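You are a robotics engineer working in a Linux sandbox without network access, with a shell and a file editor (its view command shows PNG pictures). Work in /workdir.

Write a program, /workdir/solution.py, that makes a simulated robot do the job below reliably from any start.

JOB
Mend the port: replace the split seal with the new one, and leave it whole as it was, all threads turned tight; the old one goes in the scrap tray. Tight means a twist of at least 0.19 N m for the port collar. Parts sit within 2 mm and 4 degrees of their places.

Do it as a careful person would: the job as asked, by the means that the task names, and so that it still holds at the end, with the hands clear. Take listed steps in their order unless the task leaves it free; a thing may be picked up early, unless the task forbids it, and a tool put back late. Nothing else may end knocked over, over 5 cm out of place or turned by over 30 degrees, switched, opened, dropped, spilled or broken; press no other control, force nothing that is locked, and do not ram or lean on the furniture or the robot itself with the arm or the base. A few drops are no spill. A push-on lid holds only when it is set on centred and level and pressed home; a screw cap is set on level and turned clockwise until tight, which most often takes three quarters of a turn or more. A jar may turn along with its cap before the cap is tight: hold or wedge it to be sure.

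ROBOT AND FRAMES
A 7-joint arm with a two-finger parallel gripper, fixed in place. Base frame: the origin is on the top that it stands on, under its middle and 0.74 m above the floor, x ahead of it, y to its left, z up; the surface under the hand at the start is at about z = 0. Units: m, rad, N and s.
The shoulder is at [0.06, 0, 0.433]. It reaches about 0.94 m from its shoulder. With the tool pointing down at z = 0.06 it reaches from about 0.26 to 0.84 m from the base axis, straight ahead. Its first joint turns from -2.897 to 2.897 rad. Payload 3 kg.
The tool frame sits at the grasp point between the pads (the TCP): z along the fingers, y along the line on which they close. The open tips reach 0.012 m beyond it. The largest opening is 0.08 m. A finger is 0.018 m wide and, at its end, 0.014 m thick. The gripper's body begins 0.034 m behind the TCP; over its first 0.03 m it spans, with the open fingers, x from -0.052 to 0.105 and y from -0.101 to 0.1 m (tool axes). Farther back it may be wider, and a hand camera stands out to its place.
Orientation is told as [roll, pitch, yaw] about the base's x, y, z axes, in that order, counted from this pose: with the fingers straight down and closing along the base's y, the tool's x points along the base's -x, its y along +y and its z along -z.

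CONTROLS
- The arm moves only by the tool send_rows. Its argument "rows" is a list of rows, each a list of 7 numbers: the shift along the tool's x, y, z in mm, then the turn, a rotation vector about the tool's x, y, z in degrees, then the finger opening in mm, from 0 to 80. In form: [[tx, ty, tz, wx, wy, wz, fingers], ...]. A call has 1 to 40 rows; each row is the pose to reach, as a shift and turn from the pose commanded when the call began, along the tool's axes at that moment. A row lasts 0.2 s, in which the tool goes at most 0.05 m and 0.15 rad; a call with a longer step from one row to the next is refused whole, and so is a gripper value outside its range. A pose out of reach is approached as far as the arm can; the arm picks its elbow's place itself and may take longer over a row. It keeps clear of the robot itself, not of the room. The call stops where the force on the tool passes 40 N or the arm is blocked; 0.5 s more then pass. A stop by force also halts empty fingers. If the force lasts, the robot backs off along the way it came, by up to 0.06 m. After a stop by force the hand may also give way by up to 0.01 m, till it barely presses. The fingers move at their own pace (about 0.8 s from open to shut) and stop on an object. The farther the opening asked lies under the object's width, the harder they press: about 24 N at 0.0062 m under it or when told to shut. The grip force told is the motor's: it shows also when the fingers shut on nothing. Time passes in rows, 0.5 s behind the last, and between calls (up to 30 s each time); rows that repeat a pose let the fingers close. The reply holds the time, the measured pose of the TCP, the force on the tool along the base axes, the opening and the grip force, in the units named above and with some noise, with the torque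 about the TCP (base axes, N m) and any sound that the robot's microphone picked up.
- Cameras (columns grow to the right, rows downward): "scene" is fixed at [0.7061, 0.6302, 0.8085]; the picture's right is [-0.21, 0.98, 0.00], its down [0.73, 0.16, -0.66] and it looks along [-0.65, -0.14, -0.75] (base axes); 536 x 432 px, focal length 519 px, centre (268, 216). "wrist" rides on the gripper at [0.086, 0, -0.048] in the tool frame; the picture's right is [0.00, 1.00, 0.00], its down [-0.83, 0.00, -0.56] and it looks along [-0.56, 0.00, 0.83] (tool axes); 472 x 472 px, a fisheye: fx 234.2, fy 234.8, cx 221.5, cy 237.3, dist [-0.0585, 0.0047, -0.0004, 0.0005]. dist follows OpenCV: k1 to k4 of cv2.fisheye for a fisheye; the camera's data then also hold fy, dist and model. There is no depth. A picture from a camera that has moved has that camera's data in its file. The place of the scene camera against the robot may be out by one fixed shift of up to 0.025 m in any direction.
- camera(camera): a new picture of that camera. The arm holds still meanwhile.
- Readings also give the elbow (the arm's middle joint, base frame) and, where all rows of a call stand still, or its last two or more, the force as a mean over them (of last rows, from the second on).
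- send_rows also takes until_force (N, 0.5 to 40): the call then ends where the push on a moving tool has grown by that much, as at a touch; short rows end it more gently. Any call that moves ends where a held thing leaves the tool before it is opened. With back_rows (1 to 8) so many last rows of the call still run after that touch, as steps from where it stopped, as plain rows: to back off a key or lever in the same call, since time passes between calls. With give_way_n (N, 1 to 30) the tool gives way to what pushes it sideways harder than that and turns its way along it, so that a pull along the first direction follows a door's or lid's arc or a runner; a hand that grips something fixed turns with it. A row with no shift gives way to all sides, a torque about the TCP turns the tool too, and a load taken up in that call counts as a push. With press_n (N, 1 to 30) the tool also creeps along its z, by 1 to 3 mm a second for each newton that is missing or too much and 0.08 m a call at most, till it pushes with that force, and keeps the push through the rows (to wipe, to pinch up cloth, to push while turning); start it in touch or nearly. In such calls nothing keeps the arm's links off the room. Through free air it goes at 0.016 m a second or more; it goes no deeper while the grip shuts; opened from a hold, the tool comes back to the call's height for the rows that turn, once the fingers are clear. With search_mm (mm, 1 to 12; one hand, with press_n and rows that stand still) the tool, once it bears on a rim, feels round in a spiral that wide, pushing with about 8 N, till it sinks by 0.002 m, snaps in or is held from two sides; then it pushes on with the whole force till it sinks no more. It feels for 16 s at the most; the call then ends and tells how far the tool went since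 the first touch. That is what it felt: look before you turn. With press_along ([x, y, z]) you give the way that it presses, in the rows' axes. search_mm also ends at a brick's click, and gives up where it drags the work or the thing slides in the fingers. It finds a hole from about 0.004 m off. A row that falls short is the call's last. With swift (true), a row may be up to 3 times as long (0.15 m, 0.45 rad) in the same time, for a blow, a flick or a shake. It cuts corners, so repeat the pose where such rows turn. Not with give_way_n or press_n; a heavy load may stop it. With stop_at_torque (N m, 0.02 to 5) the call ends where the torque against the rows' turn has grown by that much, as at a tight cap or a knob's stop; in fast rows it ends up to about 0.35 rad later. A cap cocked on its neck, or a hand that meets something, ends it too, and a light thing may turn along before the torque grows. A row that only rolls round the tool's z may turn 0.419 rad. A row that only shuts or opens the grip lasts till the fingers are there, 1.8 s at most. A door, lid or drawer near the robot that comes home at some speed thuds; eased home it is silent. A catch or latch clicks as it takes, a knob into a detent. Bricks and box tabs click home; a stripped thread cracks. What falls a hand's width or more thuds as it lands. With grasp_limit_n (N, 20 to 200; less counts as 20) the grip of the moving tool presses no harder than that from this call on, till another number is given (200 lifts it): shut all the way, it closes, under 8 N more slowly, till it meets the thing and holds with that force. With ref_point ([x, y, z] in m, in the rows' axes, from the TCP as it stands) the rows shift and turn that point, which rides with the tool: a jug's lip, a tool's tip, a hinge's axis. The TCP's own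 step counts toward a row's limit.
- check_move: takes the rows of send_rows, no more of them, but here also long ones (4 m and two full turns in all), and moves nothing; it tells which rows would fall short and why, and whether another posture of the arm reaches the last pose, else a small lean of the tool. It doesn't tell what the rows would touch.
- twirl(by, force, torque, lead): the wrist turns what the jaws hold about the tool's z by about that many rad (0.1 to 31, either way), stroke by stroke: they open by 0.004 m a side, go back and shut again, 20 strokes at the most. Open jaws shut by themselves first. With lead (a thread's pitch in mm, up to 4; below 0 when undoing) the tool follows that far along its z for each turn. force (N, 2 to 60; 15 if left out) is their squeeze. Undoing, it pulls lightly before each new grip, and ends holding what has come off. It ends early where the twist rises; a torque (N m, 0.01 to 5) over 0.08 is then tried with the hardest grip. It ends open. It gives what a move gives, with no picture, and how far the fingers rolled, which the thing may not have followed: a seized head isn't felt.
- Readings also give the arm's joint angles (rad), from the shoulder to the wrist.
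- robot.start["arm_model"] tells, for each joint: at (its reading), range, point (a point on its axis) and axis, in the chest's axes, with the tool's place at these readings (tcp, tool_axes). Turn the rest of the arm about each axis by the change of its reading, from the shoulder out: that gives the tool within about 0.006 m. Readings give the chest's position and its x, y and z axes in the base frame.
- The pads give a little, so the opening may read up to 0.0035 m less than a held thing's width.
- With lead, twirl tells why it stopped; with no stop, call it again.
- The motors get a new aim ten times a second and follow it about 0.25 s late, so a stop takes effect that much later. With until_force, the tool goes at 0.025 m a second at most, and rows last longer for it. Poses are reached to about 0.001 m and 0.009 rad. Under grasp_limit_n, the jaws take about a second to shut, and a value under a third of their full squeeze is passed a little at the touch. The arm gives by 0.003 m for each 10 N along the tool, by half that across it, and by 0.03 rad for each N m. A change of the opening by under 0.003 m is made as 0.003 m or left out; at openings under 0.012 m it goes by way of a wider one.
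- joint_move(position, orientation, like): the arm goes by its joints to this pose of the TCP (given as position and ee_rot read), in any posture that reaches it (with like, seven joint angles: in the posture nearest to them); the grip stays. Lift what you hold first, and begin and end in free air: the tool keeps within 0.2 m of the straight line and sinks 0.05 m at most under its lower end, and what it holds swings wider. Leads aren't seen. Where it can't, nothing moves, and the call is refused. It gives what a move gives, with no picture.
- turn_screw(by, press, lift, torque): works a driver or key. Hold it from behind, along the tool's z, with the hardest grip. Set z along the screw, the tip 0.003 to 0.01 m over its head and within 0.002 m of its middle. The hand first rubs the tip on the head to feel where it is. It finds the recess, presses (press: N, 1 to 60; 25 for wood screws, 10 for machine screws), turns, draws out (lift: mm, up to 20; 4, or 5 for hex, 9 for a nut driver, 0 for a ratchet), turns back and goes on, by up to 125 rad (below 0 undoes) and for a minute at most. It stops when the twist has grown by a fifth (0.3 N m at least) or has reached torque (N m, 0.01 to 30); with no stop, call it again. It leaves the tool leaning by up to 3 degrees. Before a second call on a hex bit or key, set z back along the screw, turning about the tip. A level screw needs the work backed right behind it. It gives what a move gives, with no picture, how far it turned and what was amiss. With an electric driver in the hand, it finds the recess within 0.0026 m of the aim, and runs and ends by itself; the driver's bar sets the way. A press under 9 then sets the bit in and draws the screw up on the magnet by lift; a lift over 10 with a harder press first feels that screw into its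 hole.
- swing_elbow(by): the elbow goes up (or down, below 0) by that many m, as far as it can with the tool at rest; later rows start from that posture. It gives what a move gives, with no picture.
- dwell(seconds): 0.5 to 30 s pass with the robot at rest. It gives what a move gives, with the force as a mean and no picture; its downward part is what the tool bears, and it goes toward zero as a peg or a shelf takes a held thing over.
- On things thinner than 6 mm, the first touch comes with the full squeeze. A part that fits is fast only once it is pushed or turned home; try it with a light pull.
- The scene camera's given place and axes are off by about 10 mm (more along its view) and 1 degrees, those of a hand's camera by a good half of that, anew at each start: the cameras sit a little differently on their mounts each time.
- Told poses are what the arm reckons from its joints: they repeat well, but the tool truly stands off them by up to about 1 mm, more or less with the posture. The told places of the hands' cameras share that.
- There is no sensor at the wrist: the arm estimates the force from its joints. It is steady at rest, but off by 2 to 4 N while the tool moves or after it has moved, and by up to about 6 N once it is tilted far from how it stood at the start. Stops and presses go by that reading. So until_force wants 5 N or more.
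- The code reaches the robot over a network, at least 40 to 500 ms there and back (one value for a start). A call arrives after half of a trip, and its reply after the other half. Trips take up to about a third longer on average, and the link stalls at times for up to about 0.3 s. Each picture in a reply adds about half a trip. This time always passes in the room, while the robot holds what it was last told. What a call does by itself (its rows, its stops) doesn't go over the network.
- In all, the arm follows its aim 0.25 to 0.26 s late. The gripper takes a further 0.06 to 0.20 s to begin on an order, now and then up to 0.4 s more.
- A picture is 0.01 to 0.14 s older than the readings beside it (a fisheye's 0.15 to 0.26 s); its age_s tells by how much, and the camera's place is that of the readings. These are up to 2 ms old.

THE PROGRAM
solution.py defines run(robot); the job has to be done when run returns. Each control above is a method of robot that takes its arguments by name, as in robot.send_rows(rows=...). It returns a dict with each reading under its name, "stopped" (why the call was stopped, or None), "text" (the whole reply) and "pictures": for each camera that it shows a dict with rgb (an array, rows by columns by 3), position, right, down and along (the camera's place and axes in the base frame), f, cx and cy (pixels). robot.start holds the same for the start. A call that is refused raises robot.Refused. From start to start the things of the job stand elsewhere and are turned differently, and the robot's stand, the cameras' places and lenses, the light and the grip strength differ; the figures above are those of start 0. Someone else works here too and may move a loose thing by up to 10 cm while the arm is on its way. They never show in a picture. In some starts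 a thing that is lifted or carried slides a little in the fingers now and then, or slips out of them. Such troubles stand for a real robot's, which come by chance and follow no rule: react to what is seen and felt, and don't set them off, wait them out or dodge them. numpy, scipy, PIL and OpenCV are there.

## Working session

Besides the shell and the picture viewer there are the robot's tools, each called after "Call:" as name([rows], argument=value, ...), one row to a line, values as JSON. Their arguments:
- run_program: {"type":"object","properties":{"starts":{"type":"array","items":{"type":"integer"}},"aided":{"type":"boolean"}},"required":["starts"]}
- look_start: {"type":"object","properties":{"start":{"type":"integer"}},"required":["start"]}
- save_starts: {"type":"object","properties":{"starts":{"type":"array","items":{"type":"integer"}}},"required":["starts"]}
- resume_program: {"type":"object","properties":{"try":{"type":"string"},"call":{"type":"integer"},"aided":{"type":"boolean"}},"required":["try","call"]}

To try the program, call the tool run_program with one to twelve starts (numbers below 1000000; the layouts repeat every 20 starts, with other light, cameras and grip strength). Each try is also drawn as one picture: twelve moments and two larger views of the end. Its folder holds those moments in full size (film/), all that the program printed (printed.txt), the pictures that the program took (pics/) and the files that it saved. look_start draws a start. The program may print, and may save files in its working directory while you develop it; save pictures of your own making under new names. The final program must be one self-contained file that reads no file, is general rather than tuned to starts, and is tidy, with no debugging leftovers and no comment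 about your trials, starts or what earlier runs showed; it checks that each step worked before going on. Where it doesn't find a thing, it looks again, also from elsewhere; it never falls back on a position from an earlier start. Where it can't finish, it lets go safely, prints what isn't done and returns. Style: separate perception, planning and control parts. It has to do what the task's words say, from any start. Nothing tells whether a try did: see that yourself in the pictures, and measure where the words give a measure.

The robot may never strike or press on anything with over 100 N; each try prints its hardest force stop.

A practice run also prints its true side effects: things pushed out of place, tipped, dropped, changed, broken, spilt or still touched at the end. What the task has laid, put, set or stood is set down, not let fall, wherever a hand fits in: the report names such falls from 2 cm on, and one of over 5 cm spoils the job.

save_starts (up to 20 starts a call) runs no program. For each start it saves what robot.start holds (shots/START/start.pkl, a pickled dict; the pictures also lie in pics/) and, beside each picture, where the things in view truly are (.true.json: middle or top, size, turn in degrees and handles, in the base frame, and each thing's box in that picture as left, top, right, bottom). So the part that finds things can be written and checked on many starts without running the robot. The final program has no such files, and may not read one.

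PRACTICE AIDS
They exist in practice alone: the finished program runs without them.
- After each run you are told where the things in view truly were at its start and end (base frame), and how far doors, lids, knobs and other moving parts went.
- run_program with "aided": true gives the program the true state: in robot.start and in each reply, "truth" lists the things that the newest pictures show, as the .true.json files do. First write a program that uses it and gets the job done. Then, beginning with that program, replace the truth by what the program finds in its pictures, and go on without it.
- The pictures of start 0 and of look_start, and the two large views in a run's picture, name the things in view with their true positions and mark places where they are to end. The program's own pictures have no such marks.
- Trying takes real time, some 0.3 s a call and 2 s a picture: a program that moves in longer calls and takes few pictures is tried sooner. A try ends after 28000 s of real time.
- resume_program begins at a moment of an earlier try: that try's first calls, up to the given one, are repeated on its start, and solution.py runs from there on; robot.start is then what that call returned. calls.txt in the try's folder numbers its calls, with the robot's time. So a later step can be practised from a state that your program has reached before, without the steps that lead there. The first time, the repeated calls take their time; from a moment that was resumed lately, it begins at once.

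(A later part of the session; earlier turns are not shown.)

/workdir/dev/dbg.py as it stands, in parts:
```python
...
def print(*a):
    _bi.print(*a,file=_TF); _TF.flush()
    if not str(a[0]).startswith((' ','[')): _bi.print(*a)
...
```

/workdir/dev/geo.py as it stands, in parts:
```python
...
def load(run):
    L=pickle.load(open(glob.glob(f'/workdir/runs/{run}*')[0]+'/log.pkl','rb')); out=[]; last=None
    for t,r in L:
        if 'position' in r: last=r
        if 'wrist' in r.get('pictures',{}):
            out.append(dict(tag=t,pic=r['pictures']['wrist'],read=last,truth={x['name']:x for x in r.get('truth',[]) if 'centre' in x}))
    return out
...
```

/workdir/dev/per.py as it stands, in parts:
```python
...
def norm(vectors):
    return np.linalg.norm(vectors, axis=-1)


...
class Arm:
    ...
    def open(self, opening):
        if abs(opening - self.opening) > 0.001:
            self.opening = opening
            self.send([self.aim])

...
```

```bash
cd /workdir && cat src/e_job.py
```

```text
# =============================================================================
# The job
# =============================================================================

SURVEY_HEIGHT = 0.30        # of the TCP: above the leaflet
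STROKE = 3.0                # how far the collar is turned with one grip
TIGHT = 0.45                # N m read at the hand: the twist asked for plus the reading's error
TRIES = 12


class Job:
    def __init__(self, robot):
        self.arm = Arm(robot)
        self.bench = Bench()
        self.mount, self.grey = np.zeros(6), NEUTRAL
        self.overview = None        # a view of the whole board
        self.hold = None
        self.fallen = set()         # parts that have slipped out and not been set down since
        self.height_error = 0.0     # of the arm's reckoning, felt on the port as it was
        self.to_do = ["take the port apart", "put the split seal in the scrap tray",
                      "fit the new seal, the window and the pressure ring", "screw the collar on tight"]

    # ---- the course of the job ----

    def run(self):
        self.persist(self.get_bearings)
        for part in (COLLAR, RING, WINDOW):
            self.persist(self.lay_aside, part)
        self.to_do.pop(0)
        self.persist(self.scrap)
        self.to_do.pop(0)
        self.build()
        self.to_do = ["put the split seal in the scrap tray"]
        self.persist(self.scrap)
        self.to_do = []

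    def attempt(self, step, *arguments):
        """Run a step; after a setback, get the hand free again and return 0."""
        try:
            return step(*arguments)
        except Setback as setback:
            self.note(setback)
            if not self.get_free():
                raise Unfinished("the hand cannot get free") from setback
            return 0

    def note(self, setback):
        print(f"Trying again: {setback}.")
        if isinstance(setback, Snagged):
            self.bench.snags.append(setback.pose)

    def persist(self, step, *arguments):
        """Repeat a step, which acts or else returns True, until it sees that its aim is met."""
        if not any(self.attempt(step, *arguments) for _ in range(TRIES)):
            raise Unfinished("a step failed again and again")

    def lay_aside(self, part):
        spot = self.find(part)
        if self.bench.lies_aside(part, spot):
            return True
        self.take(part, spot)
        self.set_aside()
        return False

    def scrap(self):
        spot = self.find(SPLIT_SEAL)
        if self.bench.tray is None or apart(spot.centre, self.bench.tray.centre) < 0.15:
            self.find_tray()
        if self.bench.in_tray(spot) and SPLIT_SEAL not in self.fallen:
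            return True
        self.take(SPLIT_SEAL, spot)
        self.find_tray()
        self.lay(plan_scrap(self.bench, self.arm.aim, self.hold))
        return False

    def build(self):
        """Fit the parts in turn, going back a layer whenever the one below turns out to be amiss."""
        layers = [NECK, NEW_SEAL, WINDOW, RING, COLLAR]
        layer = 1
        for _ in range(4 * TRIES):
            layer = max(1, layer + self.attempt(self.fit, layers[layer], layers[layer - 1]))
            if layer == len(layers):
                return
        if layers[layer] == COLLAR:
            self.to_do.pop(0)
        raise Unfinished(f"the {layers[layer].name} would not go home")

    def fit(self, part, base):
        """Returns 1 once the part is seen and felt to be home, -1 if its base is not, and else 0."""
        spot = self.find(part)
        if self.bench.on_port(part, spot) and part not in self.fallen and self.make_fast(part, spot):
            return 1
        square_grip = self.bench.lies_aside(part, spot)
        self.take(part, spot)
        if square_grip and self.tops_the_port(base):
            self.put_on_port(base)
            return 0
        self.set_aside()
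        return -1 if square_grip else 0

    def get_free(self):
        """Set down what the hand still holds, open it and lift it off; returns whether that worked."""
        arm = self.arm
        for _ in range(TRIES):
            try:
                if self.hold is not None:
                    self.set_aside()
                if arm.opening == 0.0:
                    arm.open(min(arm.gap + 0.012, WIDEST))
                arm.move(at_level(arm.aim, min(arm.aim.position[2] + 0.02, HIGHEST)), 0.01)
                return True
            except Setback as setback:
                self.note(setback)
        return False

    def withdraw(self):
        """End with the hand empty and clear; what cannot be set aside is set down on the spot."""
        arm = self.arm
        try:
            if not self.get_free() and self.hold is not None:
                arm.feel(at_level(arm.aim, TIP))
                self.release()
            arm.travel(at_level(arm.aim, max(arm.aim.position[2], 0.2)))
        except Setback as reason:
            print(f"The hand could not withdraw: {reason}.")

    # ---- looking ----

    def look(self):
        return View(self.arm.picture("wrist"), self.mount, self.grey, self.arm.pose, self.arm.gap)

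    def look_from(self, pose):
        if pose is None:
            raise Setback("there is no free place to look from")
        self.go(pose)
        return self.look()

    def overhead(self, target, height):
        return overhead_pose(self.bench, self.arm.aim, target, height, self.arm.opening)

    def close_over(self, point):
        return self.overhead(point, max(point[2] + 0.06, 0.11))

    def get_bearings(self):
        """Find the housing, calibrate the wrist camera on its collar and survey the board."""
        arm, bench = self.arm, self.bench
        arm.travel(at_level(arm.aim, max(arm.aim.position[2], SURVEY_HEIGHT)))
        view, housing = self.find_housing()
        self.grey = view.grey = board_grey(view, housing.centre)
        bench.port, bench.yaw = at_height(housing.centre, 0.0), housing.yaw
        bench.leaflet = leaflet_side(view, bench.port, bench.yaw)
        bench.spots = {part: bench.seat(part) for part in (COLLAR, RING, WINDOW, SPLIT_SEAL)}

        self.mount = np.zeros(6)
        views = []
        for yaw in bearing(bench.port) + WRIST_MIDDLE + np.array([-0.5, 0.0, 0.5]) * np.pi:
            for pose in (upright(at_height(bench.port, 0.15) + CAMERA[0] * heading(yaw), yaw),
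                         upright(at_height(bench.port, 0.13), yaw)):
                if choose(bench, pose, [(pose, 0.0)], arm.opening) is not None:
                    views.append(self.look_from(pose))
        views.append(self.look_from(self.overhead(bench.port, 0.22)))
        self.mount, collar, miss = calibrate(views, bench.seat(COLLAR).centre)
        if miss > 0.6:
            raise Setback("the views of the collar do not agree")
        bench.port = at_height(collar, 0.0)
        bench.spots = {part: bench.seat(part) for part in bench.spots}
        bench.yaw = next(iter(housing_patches(views[-1], bench.port, 0.15)), housing).yaw

        view.mount = self.mount
        self.overview = view
        bench.tray = tray_patch(view, bench.port, 0.45)
        self.height_error = self.feel_top(COLLAR)
        self.find(NEW_SEAL)
        return True

    def find_housing(self):
        """Look where either camera shows something like the housing, then all round."""
        hints = [patch.centre for patch in housing_patches(self.look(), self.arm.aim.position, 0.45)[:1]]
        hints += [patch.centre for patch in housing_patches(View(self.arm.picture("scene")), SHOULDER, 0.9)]
        hints += [SHOULDER + 0.4 * heading(angle) for angle in (0.0, 0.7, 1.4, 0.7, -0.7, -1.4)]
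        for hint in hints:
            for _ in range(3):
                pose = self.overhead(hint, SURVEY_HEIGHT)
                if pose is None:
                    break
                view = self.look_from(pose)
                patches = housing_patches(view, hint, 0.45)
                if not patches:
                    break
                patch, hint = patches[0], patches[0].centre
                if apart(view.eye, patch.centre) < 0.05:
                    if norm(np.array([patch.length, patch.width]) / 2 - HOUSING_HALF) < 0.01:
                        return view, patch
                    break
        raise Unfinished("the housing is nowhere to be seen")

    def find_tray(self):
        middle = self.bench.port if self.bench.tray is None else self.bench.tray.centre
        for place, height in [(middle, 0.12)] + search_stations(self.bench, middle):
            for _ in range(3):
                pose = self.overhead(place, height)
                if pose is None:
                    break
                view = self.look_from(pose)
                tray = tray_patch(view, place, 0.1 + height)
                if tray is None:
                    break
                self.bench.tray, place, height = tray, tray.centre, 0.12
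                if apart(view.eye, tray.centre) < 0.03:
                    return
        raise Unfinished("the scrap tray is nowhere to be seen")

    def find(self, part):
        """Look for a part where it was last, then further afield; returns its spot."""
        known = self.bench.spots.get(part)
        middle = self.bench.port if known is None else known.centre
        if known is None:
            spot = self.search(part, self.overview, middle, 0.36)
        else:
            view = self.look_from(self.close_over(middle))
            spot = self.inspect(part, known, view) or self.search(part, view, middle, 0.13)
        for place, height in search_stations(self.bench, middle) if spot is None else ():
            pose = self.overhead(place, height)
            spot = pose and self.search(part, self.look_from(pose), place, 1.1 * height)
            if spot:
                break
        if not spot:
            raise Unfinished(f"the {part.name} is nowhere to be seen")
        self.bench.spots[part] = spot
        return spot

    def search(self, part, view, middle, reach):
        """Take a close look at whatever resembles the part in a view."""
        places = self.bench.resting(part, grid(middle, reach, 0.0025).reshape(-1, 3))
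        places = places[clearance(self.bench.obstacles(part), places) > 0]
        fits = [fit_part([view], part, Spot(place, UP), 0.012, np.pi / 2) for place in likely_places(view, part, places, 4)]
        for fit in sorted(fits, key=lambda fit: -fit.edge * fit.colour):
            pose = self.close_over(fit.spot.centre) if fit.edge > 0.25 and fit.colour > 0.1 else None
            spot = pose and self.inspect(part, fit.spot, self.look_from(pose))
            if spot:
                return spot
        return None

    def inspect(self, part, guess, above):
        """The part's spot from a view from above and one from the side, or None if it is not there."""
        fit = fit_part([above], part, guess, 0.012, np.pi / 2)
        pose = aslant_pose(self.bench, self.arm.aim, part, fit.spot, self.arm.opening) if matches(fit) else None
        if pose is None:
            return None
        aslant = self.look_from(pose)
        fit = fit_part([above, aslant], part, Spot(fit.spot.centre, UP), (0.005, 0.005, 0.015), np.pi / 2)
        if not matches(fit):
            return None
        spot = Spot(fit.spot.centre, top_axis(aslant, part, fit.spot))
        if self.bench.lies_flat(part, spot):
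            level = refine([above], part, Spot(spot.centre, UP), 0.0).spot
            return Spot(self.bench.resting(part, level.centre), UP)
        return spot

    def tops_the_port(self, part):
        """Whether this part is the top of the port and in its place; if so, the port's place is renewed."""
        seat = self.bench.seat(part)
        fit = fit_part([self.look_from(self.close_over(seat.centre))], part, seat, (0.005, 0.005, 0.002), 0.0)
        if not matches(fit) or fit.colour < 0.7 or apart(fit.spot.centre, seat.centre) > 0.0035:
            return False
        self.bench.port = at_height(fit.spot.centre, 0.0)
        return True

    # ---- handling ----

    def go(self, goal):
        arm = self.arm
        with self.minding_the_load():
            for start, end in plan_route(self.bench, arm.aim, goal, max(arm.opening, arm.gap), self.hold):
                arm.raise_elbow()
                arm.travel(end, 0.025 if self.hold else 0.045, start)

    @contextmanager
    def minding_the_load(self):
        """If the held part slips out, note that it lies somewhere under the hand."""
        try:
            yield
        except Slipped:
            self.let_go(falls=True)
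            raise

    def let_go(self, falls=False):
        if self.hold is not None:
            hold, self.hold = self.hold, None
            spot = carried(self.arm.pose, hold.spot)
            self.bench.spots[hold.part] = Spot(self.bench.resting(hold.part, spot.centre), UP) if falls else spot
            self.fallen = self.fallen | {hold.part} if falls else self.fallen - {hold.part}
            self.arm.open(hold.opening)

    def reach_over_port(self, height, opening, yaw=None):
        """Bring the open hand over the port, with the TCP at this height."""
        poses = [upright(at_height(self.bench.port, height), each) for each in (YAWS if yaw is None else [yaw])]
        pose = choose(self.bench, self.arm.aim, [(pose, 0.0) for pose in poses], opening)
        if pose is None:
            raise Setback("there is no room over the port")
        self.arm.open(opening)
        self.go(pose)

    def feel_top(self, part, force=0.0):
        """How far the port's top part stands proud under both tips, after pressing it with `force`."""
        arm = self.arm
        top = part.seat + part.height / 2 + part.foot + TIP
        self.reach_over_port(top + 0.016, 0.026)
        above = arm.aim
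        touched = arm.feel(at_level(above, top - 0.006), 0.0075)
        if touched and force:
            arm.press(force)
        proud = arm.pose.position[2] - top
        arm.travel(above, 0.005)
        if not touched:
            raise Setback(f"the tips did not meet the {part.name}")
        return proud

    def take(self, part, spot):
        arm, bench = self.arm, self.bench
        on_port = bench.on_port(part, spot)
        if on_port and part == COLLAR:
            self.unscrew(spot)
        else:
            grasp = plan_grasp(bench, arm.aim, part, spot)
            if grasp is None:
                raise Setback(f"there is no room to take the {part.name}")
            arm.open(grasp.opening)
            self.go(backed(grasp.pose, part.depth + 0.018))
            arm.travel(backed(grasp.pose, part.depth + 0.008), 0.006)
            if arm.feel(grasp.pose, 0.003) > (0.004 if part.soft else 0.003):
                raise Snagged(f"the fingers met something on their way to the {part.name}", grasp.pose)
            self.grip(part)
            self.hold = hold_of(part, spot, arm.pose, grasp.opening)
            if on_port and part.soft and not self.lifts_off():
                self.let_go()
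                raise Setback(f"the {part.name} sticks to the housing")
        del bench.spots[part]
        with self.minding_the_load():
            arm.travel(backed(arm.aim, 0.035 if on_port and part == COLLAR else 0.015), 0.005)

    def grip(self, part):
        self.arm.shut(30 if part == COLLAR else 20)
        if abs(self.arm.gap - (0.004 if part.soft else 2 * part.radius)) > 0.005:
            raise Setback(f"the fingers did not get hold of the {part.name}")

    def lifts_off(self):
        """Lift the held part by less than the nest's depth; if the housing comes along, put it back."""
        before, start = self.look(), self.arm.aim
        with self.minding_the_load():
            self.arm.move(shifted(start, 0.005 * UP), 0.002)
            if not came_along(before, self.look(), "teal", at_height(self.bench.port, HOUSING_TOP), 0.06):
                return True
            self.arm.move(start, 0.002)
        return False

    def lay(self, pose):
        """Bring the held part down at a pose until it touches, let go and lift the hand off."""
        arm = self.arm
        if pose is None:
            raise Setback(f"there is no room to set the {self.hold.part.name} down")
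        self.go(shifted(pose, (self.hold.part.depth + 0.012) * UP))
        with self.minding_the_load():
            if not arm.feel(shifted(pose, -0.01 * UP), 0.012):
                raise Setback(f"the {self.hold.part.name} did not touch down")
        self.release()

    def release(self):
        """Open the fingers and draw them back; a soft part that clings to them is wiped off on its floor."""
        arm, part = self.arm, self.hold.part
        self.let_go()
        down, middle = arm.aim, self.bench.spots[part].centre
        for _ in range(TRIES):
            before = self.look() if part.soft else None
            arm.move(backed(down, part.depth + 0.008), 0.004)
            if before is None or not came_along(before, self.look(), part.colour, middle, 0.025):
                break
            arm.feel(backed(down, -0.004), 0.006)
            arm.move(shifted(backed(arm.aim, -0.002), -0.003 * down.axes[:, 1]), 0.001)
        arm.travel(backed(arm.aim, 0.01), 0.01)

    def set_aside(self):
        self.lay(plan_set_aside(self.bench, self.arm.aim, self.hold, self.overview))

    def put_on_port(self, base):
        """Lower the held part onto the port's top part, unless it has slid in the fingers."""
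        arm, hold, part = self.arm, self.hold, self.hold.part
        underside = at_height(self.bench.port, part.seat - part.height / 2 - part.foot)
        lift = base.seat + base.height / 2 + base.foot + part.depth + 0.011 - underside[2]
        pose = choose(self.bench, arm.aim, laying_poses(hold, underside + lift * UP), hold.opening)
        view = self.look_from(pose)
        expected = carried(arm.pose, hold.spot)
        fit = refine([view], part, expected)
        off = fit.spot.centre - expected.centre
        sight = unit(expected.centre - view.eye)
        if fit.edge < 0.25 or norm(np.cross(off, sight)) > 0.002 or abs(off @ sight) > 0.005 \
                or norm(np.cross(fit.spot.axis, expected.axis)) > 0.1:
            raise Setback(f"the {part.name} has slid in the fingers")
        with self.minding_the_load():
            allowed = 0.003 + (0.008 if part == COLLAR else 0.006 if part.soft else 0.002)
            if arm.feel(shifted(pose, -(lift + 0.003) * UP), allowed) > allowed:
                arm.travel(pose, 0.005)
                raise Setback(f"the {part.name} met something on its way down")
        self.release()

    def make_fast(self, part, spot):
        """Press or screw the port's top part home; returns whether it then stands as high as before."""
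        if part == COLLAR and not self.screw(spot):
            return False
        force = 28 if part.soft else 0 if part == COLLAR else 8
        return self.feel_top(part, force) < self.height_error + 0.001

    # ---- the collar's thread ----

    def straddle_collar(self, spot, yaw):
        """Bring the open fingers down on either side of the collar on the port."""
        self.bench.port = at_height(spot.centre, 0.0)
        top = spot.centre[2] + COLLAR.height / 2
        self.reach_over_port(top + TIP + 0.012, 2 * COLLAR.radius + 0.014, yaw)
        if self.arm.feel(Pose(at_height(self.bench.port, top - COLLAR.depth + TIP), self.arm.aim.axes)):
            raise Setback("the fingers met something on their way to the collar")

    def turn_back(self, angle):
        """Let go of the collar and turn the open hand round it."""
        self.arm.open(2 * COLLAR.radius + 0.014)
        if self.arm.move(Pose(self.arm.aim.position, turn(angle * UP) @ self.arm.aim.axes), 0.01, 0.4):
            raise Setback("the open hand caught on something")

    def unscrew(self, spot):
        """Turn the collar off its thread; ends holding it, a little lifted."""
        arm = self.arm
        self.straddle_collar(spot, bearing(self.bench.port) + WRIST_MIDDLE - STROKE / 2)
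        for stroke in range(1, 17):
            self.grip(COLLAR)
            if arm.roll(STROKE, 0.3):
                raise Setback("the hand was stopped while undoing the collar")
            if stroke >= 7:
                middle = arm.pose.position + (COLLAR.depth - TIP - COLLAR.height / 2) * UP
                self.hold = hold_of(COLLAR, Spot(middle, UP), arm.pose, 2 * COLLAR.radius + 0.014)
                if self.lifts_off():
                    return
                self.hold = None
            self.turn_back(-STROKE)
        raise Setback("the collar does not come off")

    def screw(self, spot):
        """Turn the collar clockwise until it resists with the twist asked for; returns whether it did."""
        arm = self.arm
        first_yaw = bearing(self.bench.port) + WRIST_MIDDLE + STROKE / 2
        self.straddle_collar(spot, first_yaw)
        tight = False
        for stroke in range(14):
            self.grip(COLLAR)
            stopped = arm.roll(-STROKE, 0.2 if stroke < 5 else 0.076, stop_at_torque=0.28)
            self.turn_back(first_yaw - unwound(yaw_and_lean(arm.aim)[0], arm.aim.position))
            if stopped:
                tight = self.try_twist()
                self.turn_back(first_yaw - unwound(yaw_and_lean(arm.aim)[0], arm.aim.position))
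            if tight:
                break
        arm.travel(shifted(arm.aim, (COLLAR.depth + 0.012) * UP), 0.008)
        return tight

    def try_twist(self):
        """With a new grip, turn the collar on in small steps; returns whether it holds against them."""
        self.grip(COLLAR)
        slack = self.arm.twist()
        for _ in range(30):
            self.arm.roll(-0.008, 0.01)
            if self.arm.twist() - slack > TIGHT:
                return True
        return False


def run(robot):
    job = Job(robot)
    try:
        job.run()
    except Unfinished as reason:
        print(f"Giving up: {reason}.")
    finally:
        job.withdraw()
    print("Not done: " + "; ".join(job.to_do) + "." if job.to_do else "The port is mended.")
```

```bash
cd /workdir && cat dev/mk.sh dev/dbg.py dev/drop.py && ls && nproc
```

```text
#!/bin/bash
# mk.sh [extra dev files...] : no arguments = the clean program
cd /workdir; cat src/a_head.py src/b_perception.py src/c_planning.py src/d_control.py src/e_job.py > dev/per.py
cat dev/per.py "$@" > solution.py; python3 -m pyflakes dev/per.py 2>/dev/null; python3 -c "import ast;ast.parse(open('solution.py').read())"


# ---------------- development harness (not part of the final program) ----------------
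import pickle as _pk, functools as _ft, traceback as _tb
np.set_printoptions(precision=1,suppress=True,linewidth=200)
import builtins as _bi
_TF=open('trace.txt','w')
def print(*a):
    _bi.print(*a,file=_TF); _TF.flush()
    if not str(a[0]).startswith((' ','[')): _bi.print(*a)
_LOG=[]; _T={}; _CTX=[]; _N=[0,0]; _LAST=[None]
_NAMES={'pressure ring':'silver pressure ring'}
class _Rob:
    def __init__(s,r): s._r=r; s.start=r.start; s.Refused=r.Refused; s._note('start',{},r.start)
    def _note(s,n,k,r):
        for t in r.get('truth',[]):
            if 'centre' in t: _T[t['name']]=t
        if 'position' in r: _LAST[0]=r
        if r.get('pictures'): _N[1]+=1
        _LOG.append(('/'.join(_CTX),dict(r,call=n,args=k)))
        if r.get('stopped') and 'changed by' not in r['stopped'] or 'heard' in r.get('text',''):
            print('      !',_N[0],r.get('stopped'),[l for l in r['text'].split('\n') if 'heard' in l],np.array(r.get('position',[0]))*1e3)
    def __getattr__(s,n):
        def f(**k):
            r=getattr(s._r,n)(**k); _N[0]+=1; s._note(n,k,r); return r
        return f
def _fmt(x):
    if isinstance(x,Part): return x.name
    if isinstance(x,Spot): return '%s t%.1f'%(x.centre*1e3,np.degrees(tilt(x.axis)))
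    if isinstance(x,Fit): return '%s e%.2f c%.2f'%(_fmt(x.spot),x.edge,x.colour)
    if isinstance(x,Pose): return '%s y%.2f l%.0f'%(x.position*1e3,yaw_and_lean(x)[0],np.degrees(norm(yaw_and_lean(x)[1])))
    if isinstance(x,Grasp): return _fmt(x.pose)
    if isinstance(x,(float,np.floating)): return '%.4f'%x
    if isinstance(x,(bool,np.bool_,int,type(None))): return str(x)
    if type(x) is tuple: return ' '.join(_fmt(v) for v in x)
    if isinstance(x,np.ndarray): return str(x*1e3)
    return ''
def _trace(owner,name):
    f=getattr(owner,name) if isinstance(owner,type) else owner[name]
    @_ft.wraps(f)
    def g(*a,**k):
        part=next((x for x in a if isinstance(x,Part)),None); _CTX.append(name+(':'+part.name if part else ''))
        try: r=f(*a,**k); o=_fmt(r); return r
        except BaseException as e: o='EXC %r'%e; raise
        finally:
            _CTX.pop(); t=_T.get(_NAMES.get(part.name,part.name)) if part else None
            print('%s[c%d p%d] %s %s -> %s %s'%('  '*len(_CTX),_N[0],_N[1]-1,name,part.name if part else '',o,'| T %s t%s'%(np.array(t['centre'])*1e3,t.get('tilt')) if t else ''))
    setattr(owner,name,g) if isinstance(owner,type) else owner.__setitem__(name,g)
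for _n in 'get_bearings lay_aside scrap fit find search inspect find_tray tops_the_port feel_top take lifts_off lay put_on_port make_fast try_twist get_free in_hand'.split():
    if hasattr(Job,_n): _trace(Job,_n)
for _n in 'came_along plan_scrap calibrate fit_part plan_grasp plan_set_aside'.split(): _trace(globals(),_n)
_trace(Arm,'feel')
_gf=Job.get_free; _SB=[0]; _CAP=[12]
def _capped(self):
    _SB[0]+=1
    if _SB[0]==_CAP[0]: raise RuntimeError('too many setbacks')
    return _gf(self)
Job.get_free=_capped
_run=run
def run(robot):
    try: _run(_Rob(robot))
    except RuntimeError as e: print(str(e))
    except Exception: print(_tb.format_exc()[-900:])
    finally: _pk.dump(_LOG,open('log.pkl','wb')); print('setbacks',_SB[0]-1)

# ---- provoked drops ----
_CAP[0]=30
_JOB=[None]; _DROPS={}; _RNG=[None]; _INGO=[False]
_go=Job.go
def _go2(self,goal):
    _JOB[0]=self
    if _RNG[0] is None: _RNG[0]=np.random.default_rng(int(self.arm.robot.start['pictures']['wrist']['rgb'].sum()))
    _INGO[0]=True
    try: _go(self,goal)
    finally: _INGO[0]=False
Job.go=_go2
_send=Arm.send
def _send2(self,poses,**o):
    job=_JOB[0]
    if _INGO[0] and job.hold is not None and not o and len(poses)>=2:
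        part=job.hold.part
        if _DROPS.get(part,0)<2 and _RNG[0].random()<(0.35 if part==COLLAR else 0.2):
            _DROPS[part]=_DROPS.get(part,0)+1
            k=int(_RNG[0].integers(0,len(poses)-1)); batch=poses[:k+3]
            rows=[[*1000*(p.position-self.aim.position)@self.aim.axes,*Rotation.from_matrix(self.aim.axes.T@p.axes).as_rotvec(degrees=True),0 if i<k else 1000*min(job.hold.opening+0.008,0.08)] for i,p in enumerate(batch)]
            self.call(self.robot.send_rows,rows=np.round(rows,4).tolist()); self.aim=self.pose; self.opening=min(job.hold.opening+0.008,0.08)
            t=_T.get(_NAMES.get(part.name,part.name),{})
            print('  DROP',part.name,'from',batch[min(k+1,len(batch)-1)].position*1e3)
            raise Slipped('provoked '+part.name)
    return _send(self,poses,**o)
Arm.send=_send2
_note=Job.note
def _note2(self,s):
    if 'provoked' in str(s): print(' note',s)
    else: _note(self,s)
Job.note=_note2
dev
pics
runs
shots
solution.py
src
start0
2
```

```bash
cd /workdir && python3 dev/lands.py '031_*' 2>&1 | cut -c1-170; cat dev/lands.py; ls runs | awk -F_ '{print $1}' | uniq -c | tail -12
```

```text
031_start20 DROP port window from [ 97.3 556.7 110.3] => [c188 p27] find port window -> [ 73.2 605.5  15.5] t0.0 | T [ 73. 606.  15.] t180
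031_start20 REAL e [] [145.4 567.1 119.8] => [c223 p34] find split seal -> [157.4 569.2  70.9] t11.1 | T [158. 570.  71.] t11
031_start20 DROP new seal from [ 74.2 596.8 121. ] => [c330 p51] find new seal -> [ 66.8 586.9  19.9] t27.8 | T [ 67. 588.  20.] t27
031_start21 DROP port collar from [395.6 165.3  88.1] => [c135 p18] find port collar -> [396.5 166.   25.5] t0.0 | T [396. 166.  26.] t0
031_start21 DROP split seal from [567.  207.7 120. ] => [c231 p33] find split seal -> [534.2 195.2  66.7] t37.5 | T [534. 195.  66.] t36
031_start21 DROP split seal from [707.3 175.   71.1] => [c254 p36] find split seal -> [722.2 166.3  16. ] t0.0 | T [722. 166.  16.] t0
031_start21 DROP new seal from [509.2 178.2  94.8] => [c323 p48] find new seal -> [522.2 189.4  68. ] t0.0 | T [522. 189.  70.] t7
031_start21 DROP new seal from [391.6 249.8 100.3] => [c387 p60] find new seal -> [473.7 286.1  12. ] t0.0 | T [473. 286.  12.] t0
031_start21 DROP pressure ring from [633.9 253.3  96.5] => [c520 p81] find pressure ring -> [634.7 253.9  12. ] t0.0 | T [634. 254.  12.] t0
031_start21 DROP pressure ring from [589.3 265.9 136.5] => [c542 p84] find pressure ring -> [632.6 252.9  12. ] t0.0 | T [632. 253.  12.] t0
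031_start21 DROP port collar from [396.1 166.1 122.7] => [c601 p92] find port collar -> [394.8 164.2  25.5] t0.0 | T [395. 164.  26.] t0
031_start22 DROP port collar from [ 328.2 -108.1   67.3] => [c126 p20] find port collar -> [ 327.6 -108.5   25.5] t0.0 | T [ 327. -108.   26.] t0
031_start22 DROP split seal from [ 334.2 -158.6  120. ] => [c257 p45] find split seal -> [ 349.6 -143.2   25.8] t49.4 | T [ 349. -142.   25.] t48
031_start22 DROP split seal from [ 259.5 -146.7  119.9] => [c285 p50] find split seal -> [ 222.7 -154.9   26.3] t40.4 | T [ 223. -154.   27.] t38
031_start23 DROP port collar from [394.9 188.7  67.3] => [c140 p19] find port collar -> [392.6 187.6  25.5] t0.0 | T [393. 188.  26.] t0
031_start23 DROP pressure ring from [548.3 207.2 113.7] => [c174 p24] find pressure ring -> [590.9 265.7  12. ] t0.0 | T [591. 267.  12.] t0
031_start23 DROP port window from [419.2 263.8 128. ] => [c348 p53] find port window -> [392.1 186.3  33.9] t9.3 | T [367. 255.  15.] t0
031_start23 DROP port window from [409.6 260.9 128. ] => [c408 p60] find port window -> [354.4 244.   15.5] t0.0 | T [354. 245.  15.] t0
031_start25 DROP port collar from [392.8 293.8 150.4] => [c123 p18] find port collar -> [362.5 284.2  25.7] t179.5 | T [363. 285.  26.] t180
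031_start25 DROP port collar from [350.5 290.  156.5] => [c151 p20] find port collar -> [346.  294.4  25.6] t179.1 | T [347. 295.  26.] t180
031_start25 DROP new seal from [452.4 284.6 121. ] => [c423 p65] find new seal -> EXC Unfinished('the new seal is nowhere to be seen') | T [595. 451.  15.] t39
031_start26 DROP port collar from [395.3 214.9 108.8] => [c132 p19] find port collar -> [395.7 215.   25.5] t0.0 | T [396. 215.  26.] t0
031_start26 REAL e [] [632.6 314.5 111.1] => [c188 p27] find port window -> [624.  312.9  15.5] t0.0 | T [624. 313.  15.] t0
031_start26 DROP split seal from [612.2 262.4 120. ] => [c223 p34] find split seal -> [616.5 269.   12. ] t0.0 | T [617. 269.  12.] t0
031_start26 DROP split seal from [690.2 212.6 119.8] => [c251 p39] find split seal -> [645.6 243.   12. ] t0.0 | T [646. 243.  12.] t180
031_start26 REAL e [] [308.7 250.  120.9] => [c313 p50] find new seal -> [321.1 266.   12. ] t0.0 | T [321. 266.  12.] t0
031_start26 DROP port window from [521.6 281.6 128.3] => [c397 p63] find port window -> [519.5 307.4  15.5] t0.0 | T [520. 307.  15.] t0
031_start27 REAL e [] [529.6 274.5  95.1] => [c309 p47] find new seal -> [523.1 287.3  70.7] t8.2 | T [522. 287.  71.] t8
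031_start27 DROP new seal from [622.2 197.3 121. ] => [c357 p55] find new seal -> [621.3 210.9  12. ] t0.0 | T [621. 210.  12.] t0
031_start27 DROP new seal from [520.5 272.9  95.4] => [c379 p58] find new seal -> [521.  288.3  68. ] t0.0 | T [520. 288.  71.] t4
031_start27 DROP port window from [421.6 215.4 106. ] => [c476 p74] find port window -> [422.2 215.8  15.5] t0.0 | T [421. 215.  15.] t0
031_start27 DROP pressure ring from [633.9 365.  136.5] => [c534 p82] find pressure ring -> [635.7 366.1  12. ] t0.0 | T [635. 366.  12.] t0
031_start27 DROP pressure ring from [590.  364.8 136.5] => [c598 p91] find pressure ring -> [618.1 356.   12. ] t0.0 | T [617. 356.  12.] t0
031_start27 DROP port collar from [522.8 290.2 149.1] => [c673 p102] find port collar -> [640.7 375.3  25.7] t179.1 | T [640. 375.  26.] t180
031_start27 DROP port collar from [391.4 304.3  95.6] => [c701 p104] find port collar -> [390.9 303.9  35.5] t96.4 | T [388. 304.  34.] t90
031_start27 REAL e [] [404.6 315.2  76.9] => [c791 p110] find port collar -> [401.6 310.3  34. ] t83.4 | T [399. 310.  33.] t90
031_start28 DROP port collar from [393.8 189.9  67.3] => [c126 p20] find port collar -> [391.9 189.9  25.5] t0.0 | T [393. 190.  26.] t0
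031_start28 DROP split seal from [707.4 152.9  70.5] => [c222 p35] find split seal -> [717.  153.5  16. ] t0.0 | T [718. 154.  16.] t0
031_start28 DROP split seal from [708.6 167.9 100.6] => [c245 p38] find split seal -> [716.9 153.7  16. ] t0.0 | T [718. 154.  16.] t0
031_start28 DROP new seal from [526.6 205.1  95.3] => [c314 p50] find new seal -> [518.2 192.   68. ] t0.0 | T [519. 192.  70.] t6
031_start28 DROP new seal from [600.  153.  100.7] => [c337 p54] find new seal -> [586.3 132.2  12. ] t0.0 | T [588. 132.  12.] t180
031_start28 DROP port window from [519.9 211.6 127.9] => [c415 p67] find port window -> [527.3 274.2  15.5] t0.0 | T [529. 274.  15.] t180
031_start29 DROP split seal from [ 125.7 -631.3   46.4] => [c233 p33] find split seal -> [ 117.1 -619.5   16. ] t0.0 | T [ 118. -620.   16.] t0
031_start29 DROP new seal from [ 213.3 -302.5  100.3] => [c326 p48] find new seal -> [ 213.3 -318.7   12. ] t0.0 | T [ 215. -319.   12.] t0
031_start29 DROP pressure ring from [ 138.2 -419.4  136.4] => [c445 p66] find pressure ring -> [ 275.7 -435.3   10.7] t13.8 | T [ 277. -436.   10.] t19
031_start31 DROP port collar from [ 89.6 504.  146.3] => [c120 p18] find port collar -> [ 71.3 487.8  25.4] t179.5 | T [ 72. 488.  26.] t180
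031_start31 DROP port collar from [ 58.1 484.5  77. ] => [c146 p20] find port collar -> [ 61.7 485.3  25.4] t179.1 | T [ 62. 485.  26.] t180
import sys,glob,re
for d in sorted(glob.glob('runs/'+sys.argv[1])):
    L=open(d+'/trace.txt').read().split('\n')
    for i,l in enumerate(L):
        if 'DROP' in l or 'left the tool' in l:
            nxt=next((m for m in L[i:] if re.search(r'\] find ',m)),'')
            print(d[5:],l.strip()[:55] if 'DROP' in l else 'REAL '+l[-24:],'=>',nxt.strip()[:120])
      1 022
      1 023
      2 024
     12 025
      1 026
      1 027
      1 028
     12 029
      3 030
     10 031
      1 032
      1 033
```

```bash
cd /workdir && for f in runs/02[5-9]_*/trace.txt runs/03[1-2]_*/trace.txt; do grep -H "left the tool" $f | cut -c1-210; done; cat dev/held.py | head -30
```

```text
runs/029_start10/trace.txt:      ! 176 stopped in row 3: the held thing left the tool; the commanded pose is now the measured one [] [162.2 431.8 101.1]
runs/029_start12/trace.txt:      ! 223 stopped in row 6: the held thing left the tool; the commanded pose is now the measured one [] [708.8 153.9 120.7]
runs/029_start12/trace.txt:      ! 335 stopped in row 3: the held thing left the tool; the commanded pose is now the measured one [] [446.8  89.8  39.6]
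runs/029_start16/trace.txt:      ! 177 stopped in row 4: the held thing left the tool; the commanded pose is now the measured one [] [ 290.8 -586.4  100.4]
runs/031_start20/trace.txt:      ! 213 stopped in row 1: the held thing left the tool; the commanded pose is now the measured one [] [145.4 567.1 119.8]
runs/031_start26/trace.txt:      ! 178 stopped in row 6: the held thing left the tool; the commanded pose is now the measured one [] [632.6 314.5 111.1]
runs/031_start26/trace.txt:      ! 303 stopped in row 4: the held thing left the tool; the commanded pose is now the measured one [] [308.7 250.  120.9]
runs/031_start27/trace.txt:      ! 299 stopped in row 2: the held thing left the tool; the commanded pose is now the measured one [] [529.6 274.5  95.1]
runs/031_start27/trace.txt:      ! 777 stopped in row 2: the held thing left the tool; the commanded pose is now the measured one [] [404.6 315.2  76.9]
# held.py RUN... : in-hand checks against the truth
import sys; sys.path.insert(0,'dev')
import numpy as np, per as S, geo, ov, pickle, glob, re
from scipy.spatial.transform import Rotation as Rot
np.set_printoptions(precision=1,suppress=True,linewidth=200)
def tool(r): return S.Pose(np.array(r['position']),Rot.from_euler('xyz',r['ee_rot']).as_matrix()@S.HAND_DOWN)
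def setup(run):
    d=glob.glob('runs/'+run+'*')[0]; t=open((glob.glob(d+'/trace.txt')+[d+'/printed.txt'])[0]).read()
    m=np.array([float(v) for v in re.findall(r'calibrate  -> \[([^\]]*)\]',t)[-1].split()])/1e3
    P=geo.load(run); port=np.array([float(v) for v in re.findall(r'calibrate  -> \[[^\]]*\] \[([^\]]*)\]',t)[-1].split()])/1e3
    v=[p for p in P if 'get_bearings' in p['tag']][0]
    grey=S.board_grey(S.View(v['pic']),port)
    return P,m,grey,port
PARTS={'port collar':S.COLLAR,'silver pressure ring':S.RING,'port window':S.WINDOW,'new seal':S.NEW_SEAL,'split seal':S.SPLIT_SEAL}
if __name__=='__main__':
  ims=[]
  for run in sys.argv[1:]:
    P,m,grey,port=setup(run)
    for i,p in enumerate(P):
        if not p['tag'].endswith('put_on_port'): continue
        T=tool(p['read']); name=re.search(r'fit:([^/]*)',p['tag']).group(1); name={'pressure ring':'silver pressure ring'}.get(name,name); part=PARTS[name]
        v=S.View(p['pic'],m,grey,T,p['read']['finger_gap']); t=p['truth'].get(name)
        e=S.carried(T,S.Spot(np.array([0,-S.grip_offset(part),S.TIP-part.depth+part.height/2]),-S.UP))
        f=S.refine([v],part,e)
        print(run,i,name,'exp',(e.centre-T.position)@T.axes*1e3,'fit',(f.spot.centre-T.position)@T.axes*1e3,f.spot.axis@T.axes*57.3,'e%.2f c%.2f'%(f.edge,f.colour),'T',t and ((np.array(t['centre'])-T.position)@T.axes*1e3,t.get('tilt')))
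        ims+=[ov.overlay(S,v,part,e,label='exp'),ov.overlay(S,v,part,f.spot,label='fit')]
  ov.sheet(ims,4)
```

```bash
cd /workdir && ls runs/031_start25 runs/031_start25/film | head -30; cat dev/show.py dev/geo.py; python3 - <<'E'
import json,glob
f=sorted(glob.glob('shots/5/pics/*.true.json'))
print(f)
d=json.load(open(f[0])); 
for t in (d if isinstance(d,list) else d.get('things',d)): print(t)
E
```

```text
runs/031_start25:
calls.txt
film
film.png
log.pkl
pics
printed.txt
solution.py
trace.txt

runs/031_start25/film:
00_0s.png
01_20s.png
02_54s.png
03_76s.png
04_104s.png
05_135s.png
06_189s.png
07_244s.png
08_302s.png
09_374s.png
10_519s.png
11_577s.png
import sys, cv2, numpy as np, glob, pickle
# usage: show.py run idx,idx,... [scale] [crop x0,y0,x1,y1 | -] [cols] [gamma]
run=sys.argv[1]; idx=sys.argv[2].split(','); sc=float(sys.argv[3]) if len(sys.argv)>3 else 1
crop=[int(v) for v in sys.argv[4].split(',')] if len(sys.argv)>4 and sys.argv[4]!='-' else None
cols=int(sys.argv[5]) if len(sys.argv)>5 else 3
gam=float(sys.argv[6]) if len(sys.argv)>6 else 1
d=sorted(glob.glob(f'runs/{run}*'))[0]
L=pickle.load(open(d+'/log.pkl','rb'))
P=[r['pictures'] for t,r in L if r.get('pictures')]
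ims=[]
for i in idx:
    p=P[int(i)]; im=(p.get('wrist') or p['scene'])['rgb'][:,:,::-1].copy()
    if im.shape[:2]!=(472,472):
        im=cv2.resize(im,(472,380)); im=np.vstack([im,np.zeros((92,472,3),np.uint8)])
    if crop: im=im[crop[1]:crop[3],crop[0]:crop[2]]
    im=cv2.resize(im,None,fx=sc,fy=sc,interpolation=cv2.INTER_CUBIC if sc>1 else cv2.INTER_AREA)
    im=(255*(im/255)**gam).astype(np.uint8)
    cv2.putText(im,str(i),(5,20),0,0.7,(0,255,255),2)
    ims.append(im)
while len(ims)%cols and len(ims)>cols: ims.append(np.zeros_like(ims[0]))
cv2.imwrite('dev/v.png',np.vstack([np.hstack(ims[r:r+cols]) for r in range(0,len(ims),cols)]))
import numpy as np, cv2, pickle, glob
from scipy.spatial.transform import Rotation as Rot
def load(run):
    L=pickle.load(open(glob.glob(f'/workdir/runs/{run}*')[0]+'/log.pkl','rb')); out=[]; last=None
    for t,r in L:
        if 'position' in r: last=r
        if 'wrist' in r.get('pictures',{}):
            out.append(dict(tag=t,pic=r['pictures']['wrist'],read=last,truth={x['name']:x for x in r.get('truth',[]) if 'centre' in x}))
    return out
def proj(pic,P,m=np.zeros(6)):
    R=np.array([pic['right'],pic['down'],pic['along']]).T
    c=pic['position']+R@m[:3]; R=R@Rot.from_rotvec(m[3:]).as_matrix()
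    q=(P-c)@R; r=np.hypot(q[...,0],q[...,1])+1e-12; th=np.arctan2(r,q[...,2]); k=pic['dist']; t2=th*th
    d=th*(1+t2*(k[0]+t2*(k[1]+t2*(k[2]+t2*k[3]))))/r
    return np.stack([pic['f']*d*q[...,0]+pic['cx'],pic['fy']*d*q[...,1]+pic['cy']],-1)
def ortho(pic,c,half,res,m=np.zeros(6)):
    g=np.arange(-half,half,res); X,Y=np.meshgrid(c[0]+g,c[1]-g)
    uv=proj(pic,np.stack([X,Y,np.full_like(X,c[2])],-1),m).astype(np.float32)
    return cv2.remap(pic['rgb'],uv[...,0],uv[...,1],cv2.INTER_CUBIC)
['shots/5/pics/000_scene.true.json', 'shots/5/pics/000_wrist.true.json']
{'name': 'new seal', 'centre': [0.432, 0.191, 0.012], 'size': [0.04, 0.04, 0.008], 'yaw': -47.0, 'tilt': 0, 'foot_top_z': [0.008, 0.016], 'box': [245, 244, 256, 251]}
{'name': 'port window', 'centre': [0.47, 0.29, 0.076], 'size': [0.04, 0.04, 0.014], 'yaw': 0.0, 'tilt': 0, 'foot_top_z': [0.069, 0.083], 'box': [291, 207, 305, 219]}
{'name': 'silver pressure ring', 'centre': [0.47, 0.29, 0.085], 'size': [0.04, 0.04, 0.008], 'yaw': 0.0, 'tilt': 0, 'foot_top_z': [0.081, 0.089]}
{'name': 'port collar', 'centre': [0.47, 0.29, 0.076], 'size': [0.051, 0.051, 0.035], 'yaw': 0.0, 'tilt': 0, 'foot_top_z': [0.058, 0.093], 'box': [286, 201, 310, 229]}
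{'name': 'scrap tray', 'top': [0.67, 0.265, 0.012], 'size': [0.084, 0.084], 'yaw': 0.0}
{'name': 'teal dive housing', 'centre': [0.47, 0.29, 0.039], 'size': [0.096, 0.07, 0.061], 'yaw': 0.0, 'tilt': 0, 'foot_top_z': [0.008, 0.069], 'box': [275, 200, 323, 250]}
{'name': 'housing repair board', 'centre': [0.47, 0.295, 0.008], 'size': [0.57, 0.25, 0.015], 'yaw': 0.0, 'tilt': 0, 'foot_top_z': [0.0, 0.015], 'box': [200, 124, 427, 355]}
{'name': 'scrap tray', 'centre': [0.67, 0.265, 0.019], 'size': [0.09, 0.09, 0.022], 'yaw': 0.0, 'tilt': 0, 'foot_top_z': [0.008, 0.03], 'box': [324, 268, 381, 324]}
```

```bash
cd /workdir && python3 - <<'E'
import sys; sys.path.insert(0,'dev')
import geo, numpy as np
P=geo.load('031_start25')
for i,p in enumerate(P):
    if i>=49 and i<66: print(i,p['tag'][-40:],np.round(p['pic']['position'],2),'new seal' in p['truth'])
for p in P:
    if 'housing port leaflet' in p['truth']: print(p['truth']['housing port leaflet']); break
E
python3 dev/show.py 031_start25 2,53,56,57 0.9 - 2
```

```text
49 fit:new seal/find:new seal [0.53 0.37 0.22] True
50 fit:new seal/find:new seal [0.41 0.21 0.22] True
51 fit:new seal/find:new seal [0.53 0.21 0.22] True
52 fit:new seal/find:new seal [0.29 0.37 0.22] True
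53 fit:new seal/find:new seal [0.65 0.37 0.22] True
54 fit:new seal/find:new seal [0.29 0.21 0.22] True
55 fit:new seal/find:new seal [0.65 0.21 0.22] True
56 fit:new seal/find:new seal [0.41 0.07 0.22] True
57 fit:new seal/find:new seal [0.53 0.07 0.22] True
58 fit:new seal/find:new seal [0.29 0.07 0.22] True
59 fit:new seal/find:new seal [0.65 0.07 0.22] True
60 fit:new seal/find:new seal [0.17 0.37 0.22] True
61 fit:new seal/find:new seal [0.77 0.37 0.22] True
62 fit:new seal/find:new seal [0.17 0.21 0.22] True
63 fit:new seal/find:new seal [0.77 0.21 0.22] True
64 fit:new seal/find:new seal [0.77 0.07 0.22] True
{'name': 'housing port leaflet', 'centre': [0.391, 0.553, 0.133], 'size': [0.42, 0.193, 0.265], 'yaw': 0.0, 'tilt': 0, 'foot_top_z': [0.0, 0.265]}
```

View /workdir/dev/v.png

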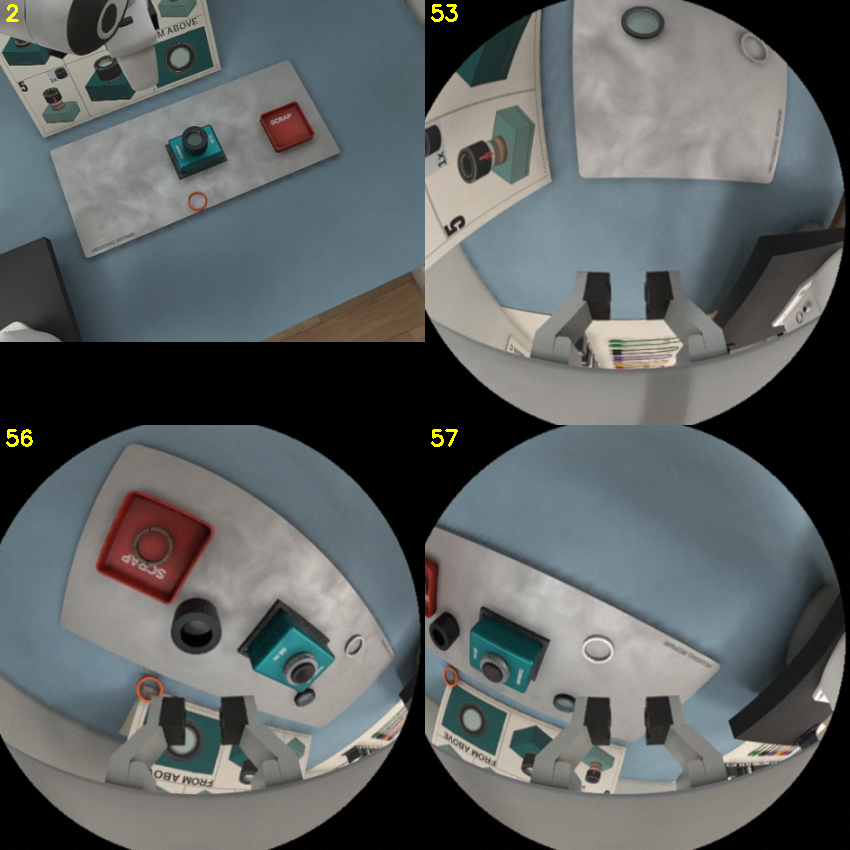

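```bash
cd /workdir && python3 -c "import mujoco" 2>&1 | tail -1; python3 - <<'E'
import pickle, numpy as np, glob
np.set_printoptions(precision=3,suppress=True,linewidth=200)
s=pickle.load(open('shots/0/start.pkl','rb'))
print([k for k in s])
m=s['arm_model']
for k,v in m.items():
    if k=='joints':
        for j in v: print({a:(np.round(b,3).tolist() if not isinstance(b,str) else b) for a,b in j.items()})
    else: print(k,v)
import json
for i in range(20):
    T={}
    for f in glob.glob(f'shots/{i}/pics/*.true.json'):
        for t in json.load(open(f)):
            if 'centre' in t: T[t['name']]=t
    h=T.get('teal dive housing'); l=T.get('housing port leaflet'); tr=T.get('scrap tray'); n=T.get('new seal'); b=T.get('housing repair board')
    if not h: print(i,list(T)); continue
    p=np.array(h['centre'][:2]); y=np.radians(h['yaw']); R=np.array([[np.cos(y),np.sin(y)],[-np.sin(y),np.cos(y)]])
    f=lambda t: None if t is None else R@(np.array(t['centre'][:2])-p)
    print(i,p,'r%.2f'%np.linalg.norm(p-[.06,0]),h['yaw'],'board',f(b),'leaf',f(l),l and l['size'][:2],'tray',f(tr),'new',f(n),'base',R@(np.array([.06,0])-p))
E
```

```text
['stopped', 'text', 'time_s', 'position', 'ee_rot', 'contact_force', 'moment', 'finger_gap', 'grip_force', 'joint angles', 'elbow', 'chest position', 'chest axes', 'pictures', 'arm_model']
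at [1.09973, -0.16162, 0.02461, 2.47907, 0.00593, 0.82467, 1.11823]
range [[-2.86234, 2.86234], [-1.72788, 1.72788], [-2.86234, 2.86234], [0.10472, 3.03687], [-2.86234, 2.86234], [-0.57596, 3.12414], [-3.64774, 2.07694]]
point [[0.06, 0.0, 0.0], [0.06, 0.0, 0.0], [0.0369, -0.0453, 0.3119], [0.0721, 0.0282, 0.3252], [0.2188, 0.3325, 0.1249], [0.2188, 0.3325, 0.1249], [0.257, 0.4117, 0.0179]]
axis [[0.0, 0.0, 1.0], [-0.8911, 0.4538, 0.0], [-0.073, -0.1434, 0.987], [-0.9018, 0.4321, -0.0039], [0.3195, 0.6607, -0.6792], [-0.9001, 0.4357, 0.0004], [-0.0006, -0.0003, -1.0]]
slides [False, False, False, False, False, False, False]
tcp [0.257, 0.4117, -0.0821]
tool_axes [[-1.0, -0.0017, 0.0006], [-0.0017, 1.0, -0.0003], [-0.0006, -0.0003, -1.0]]
0 []
1 []
2 []
3 []
4 []
5 []
6 []
7 []
8 []
9 []
10 []
11 []
12 []
13 []
14 []
15 []
16 []
17 []
18 []
19 []
```

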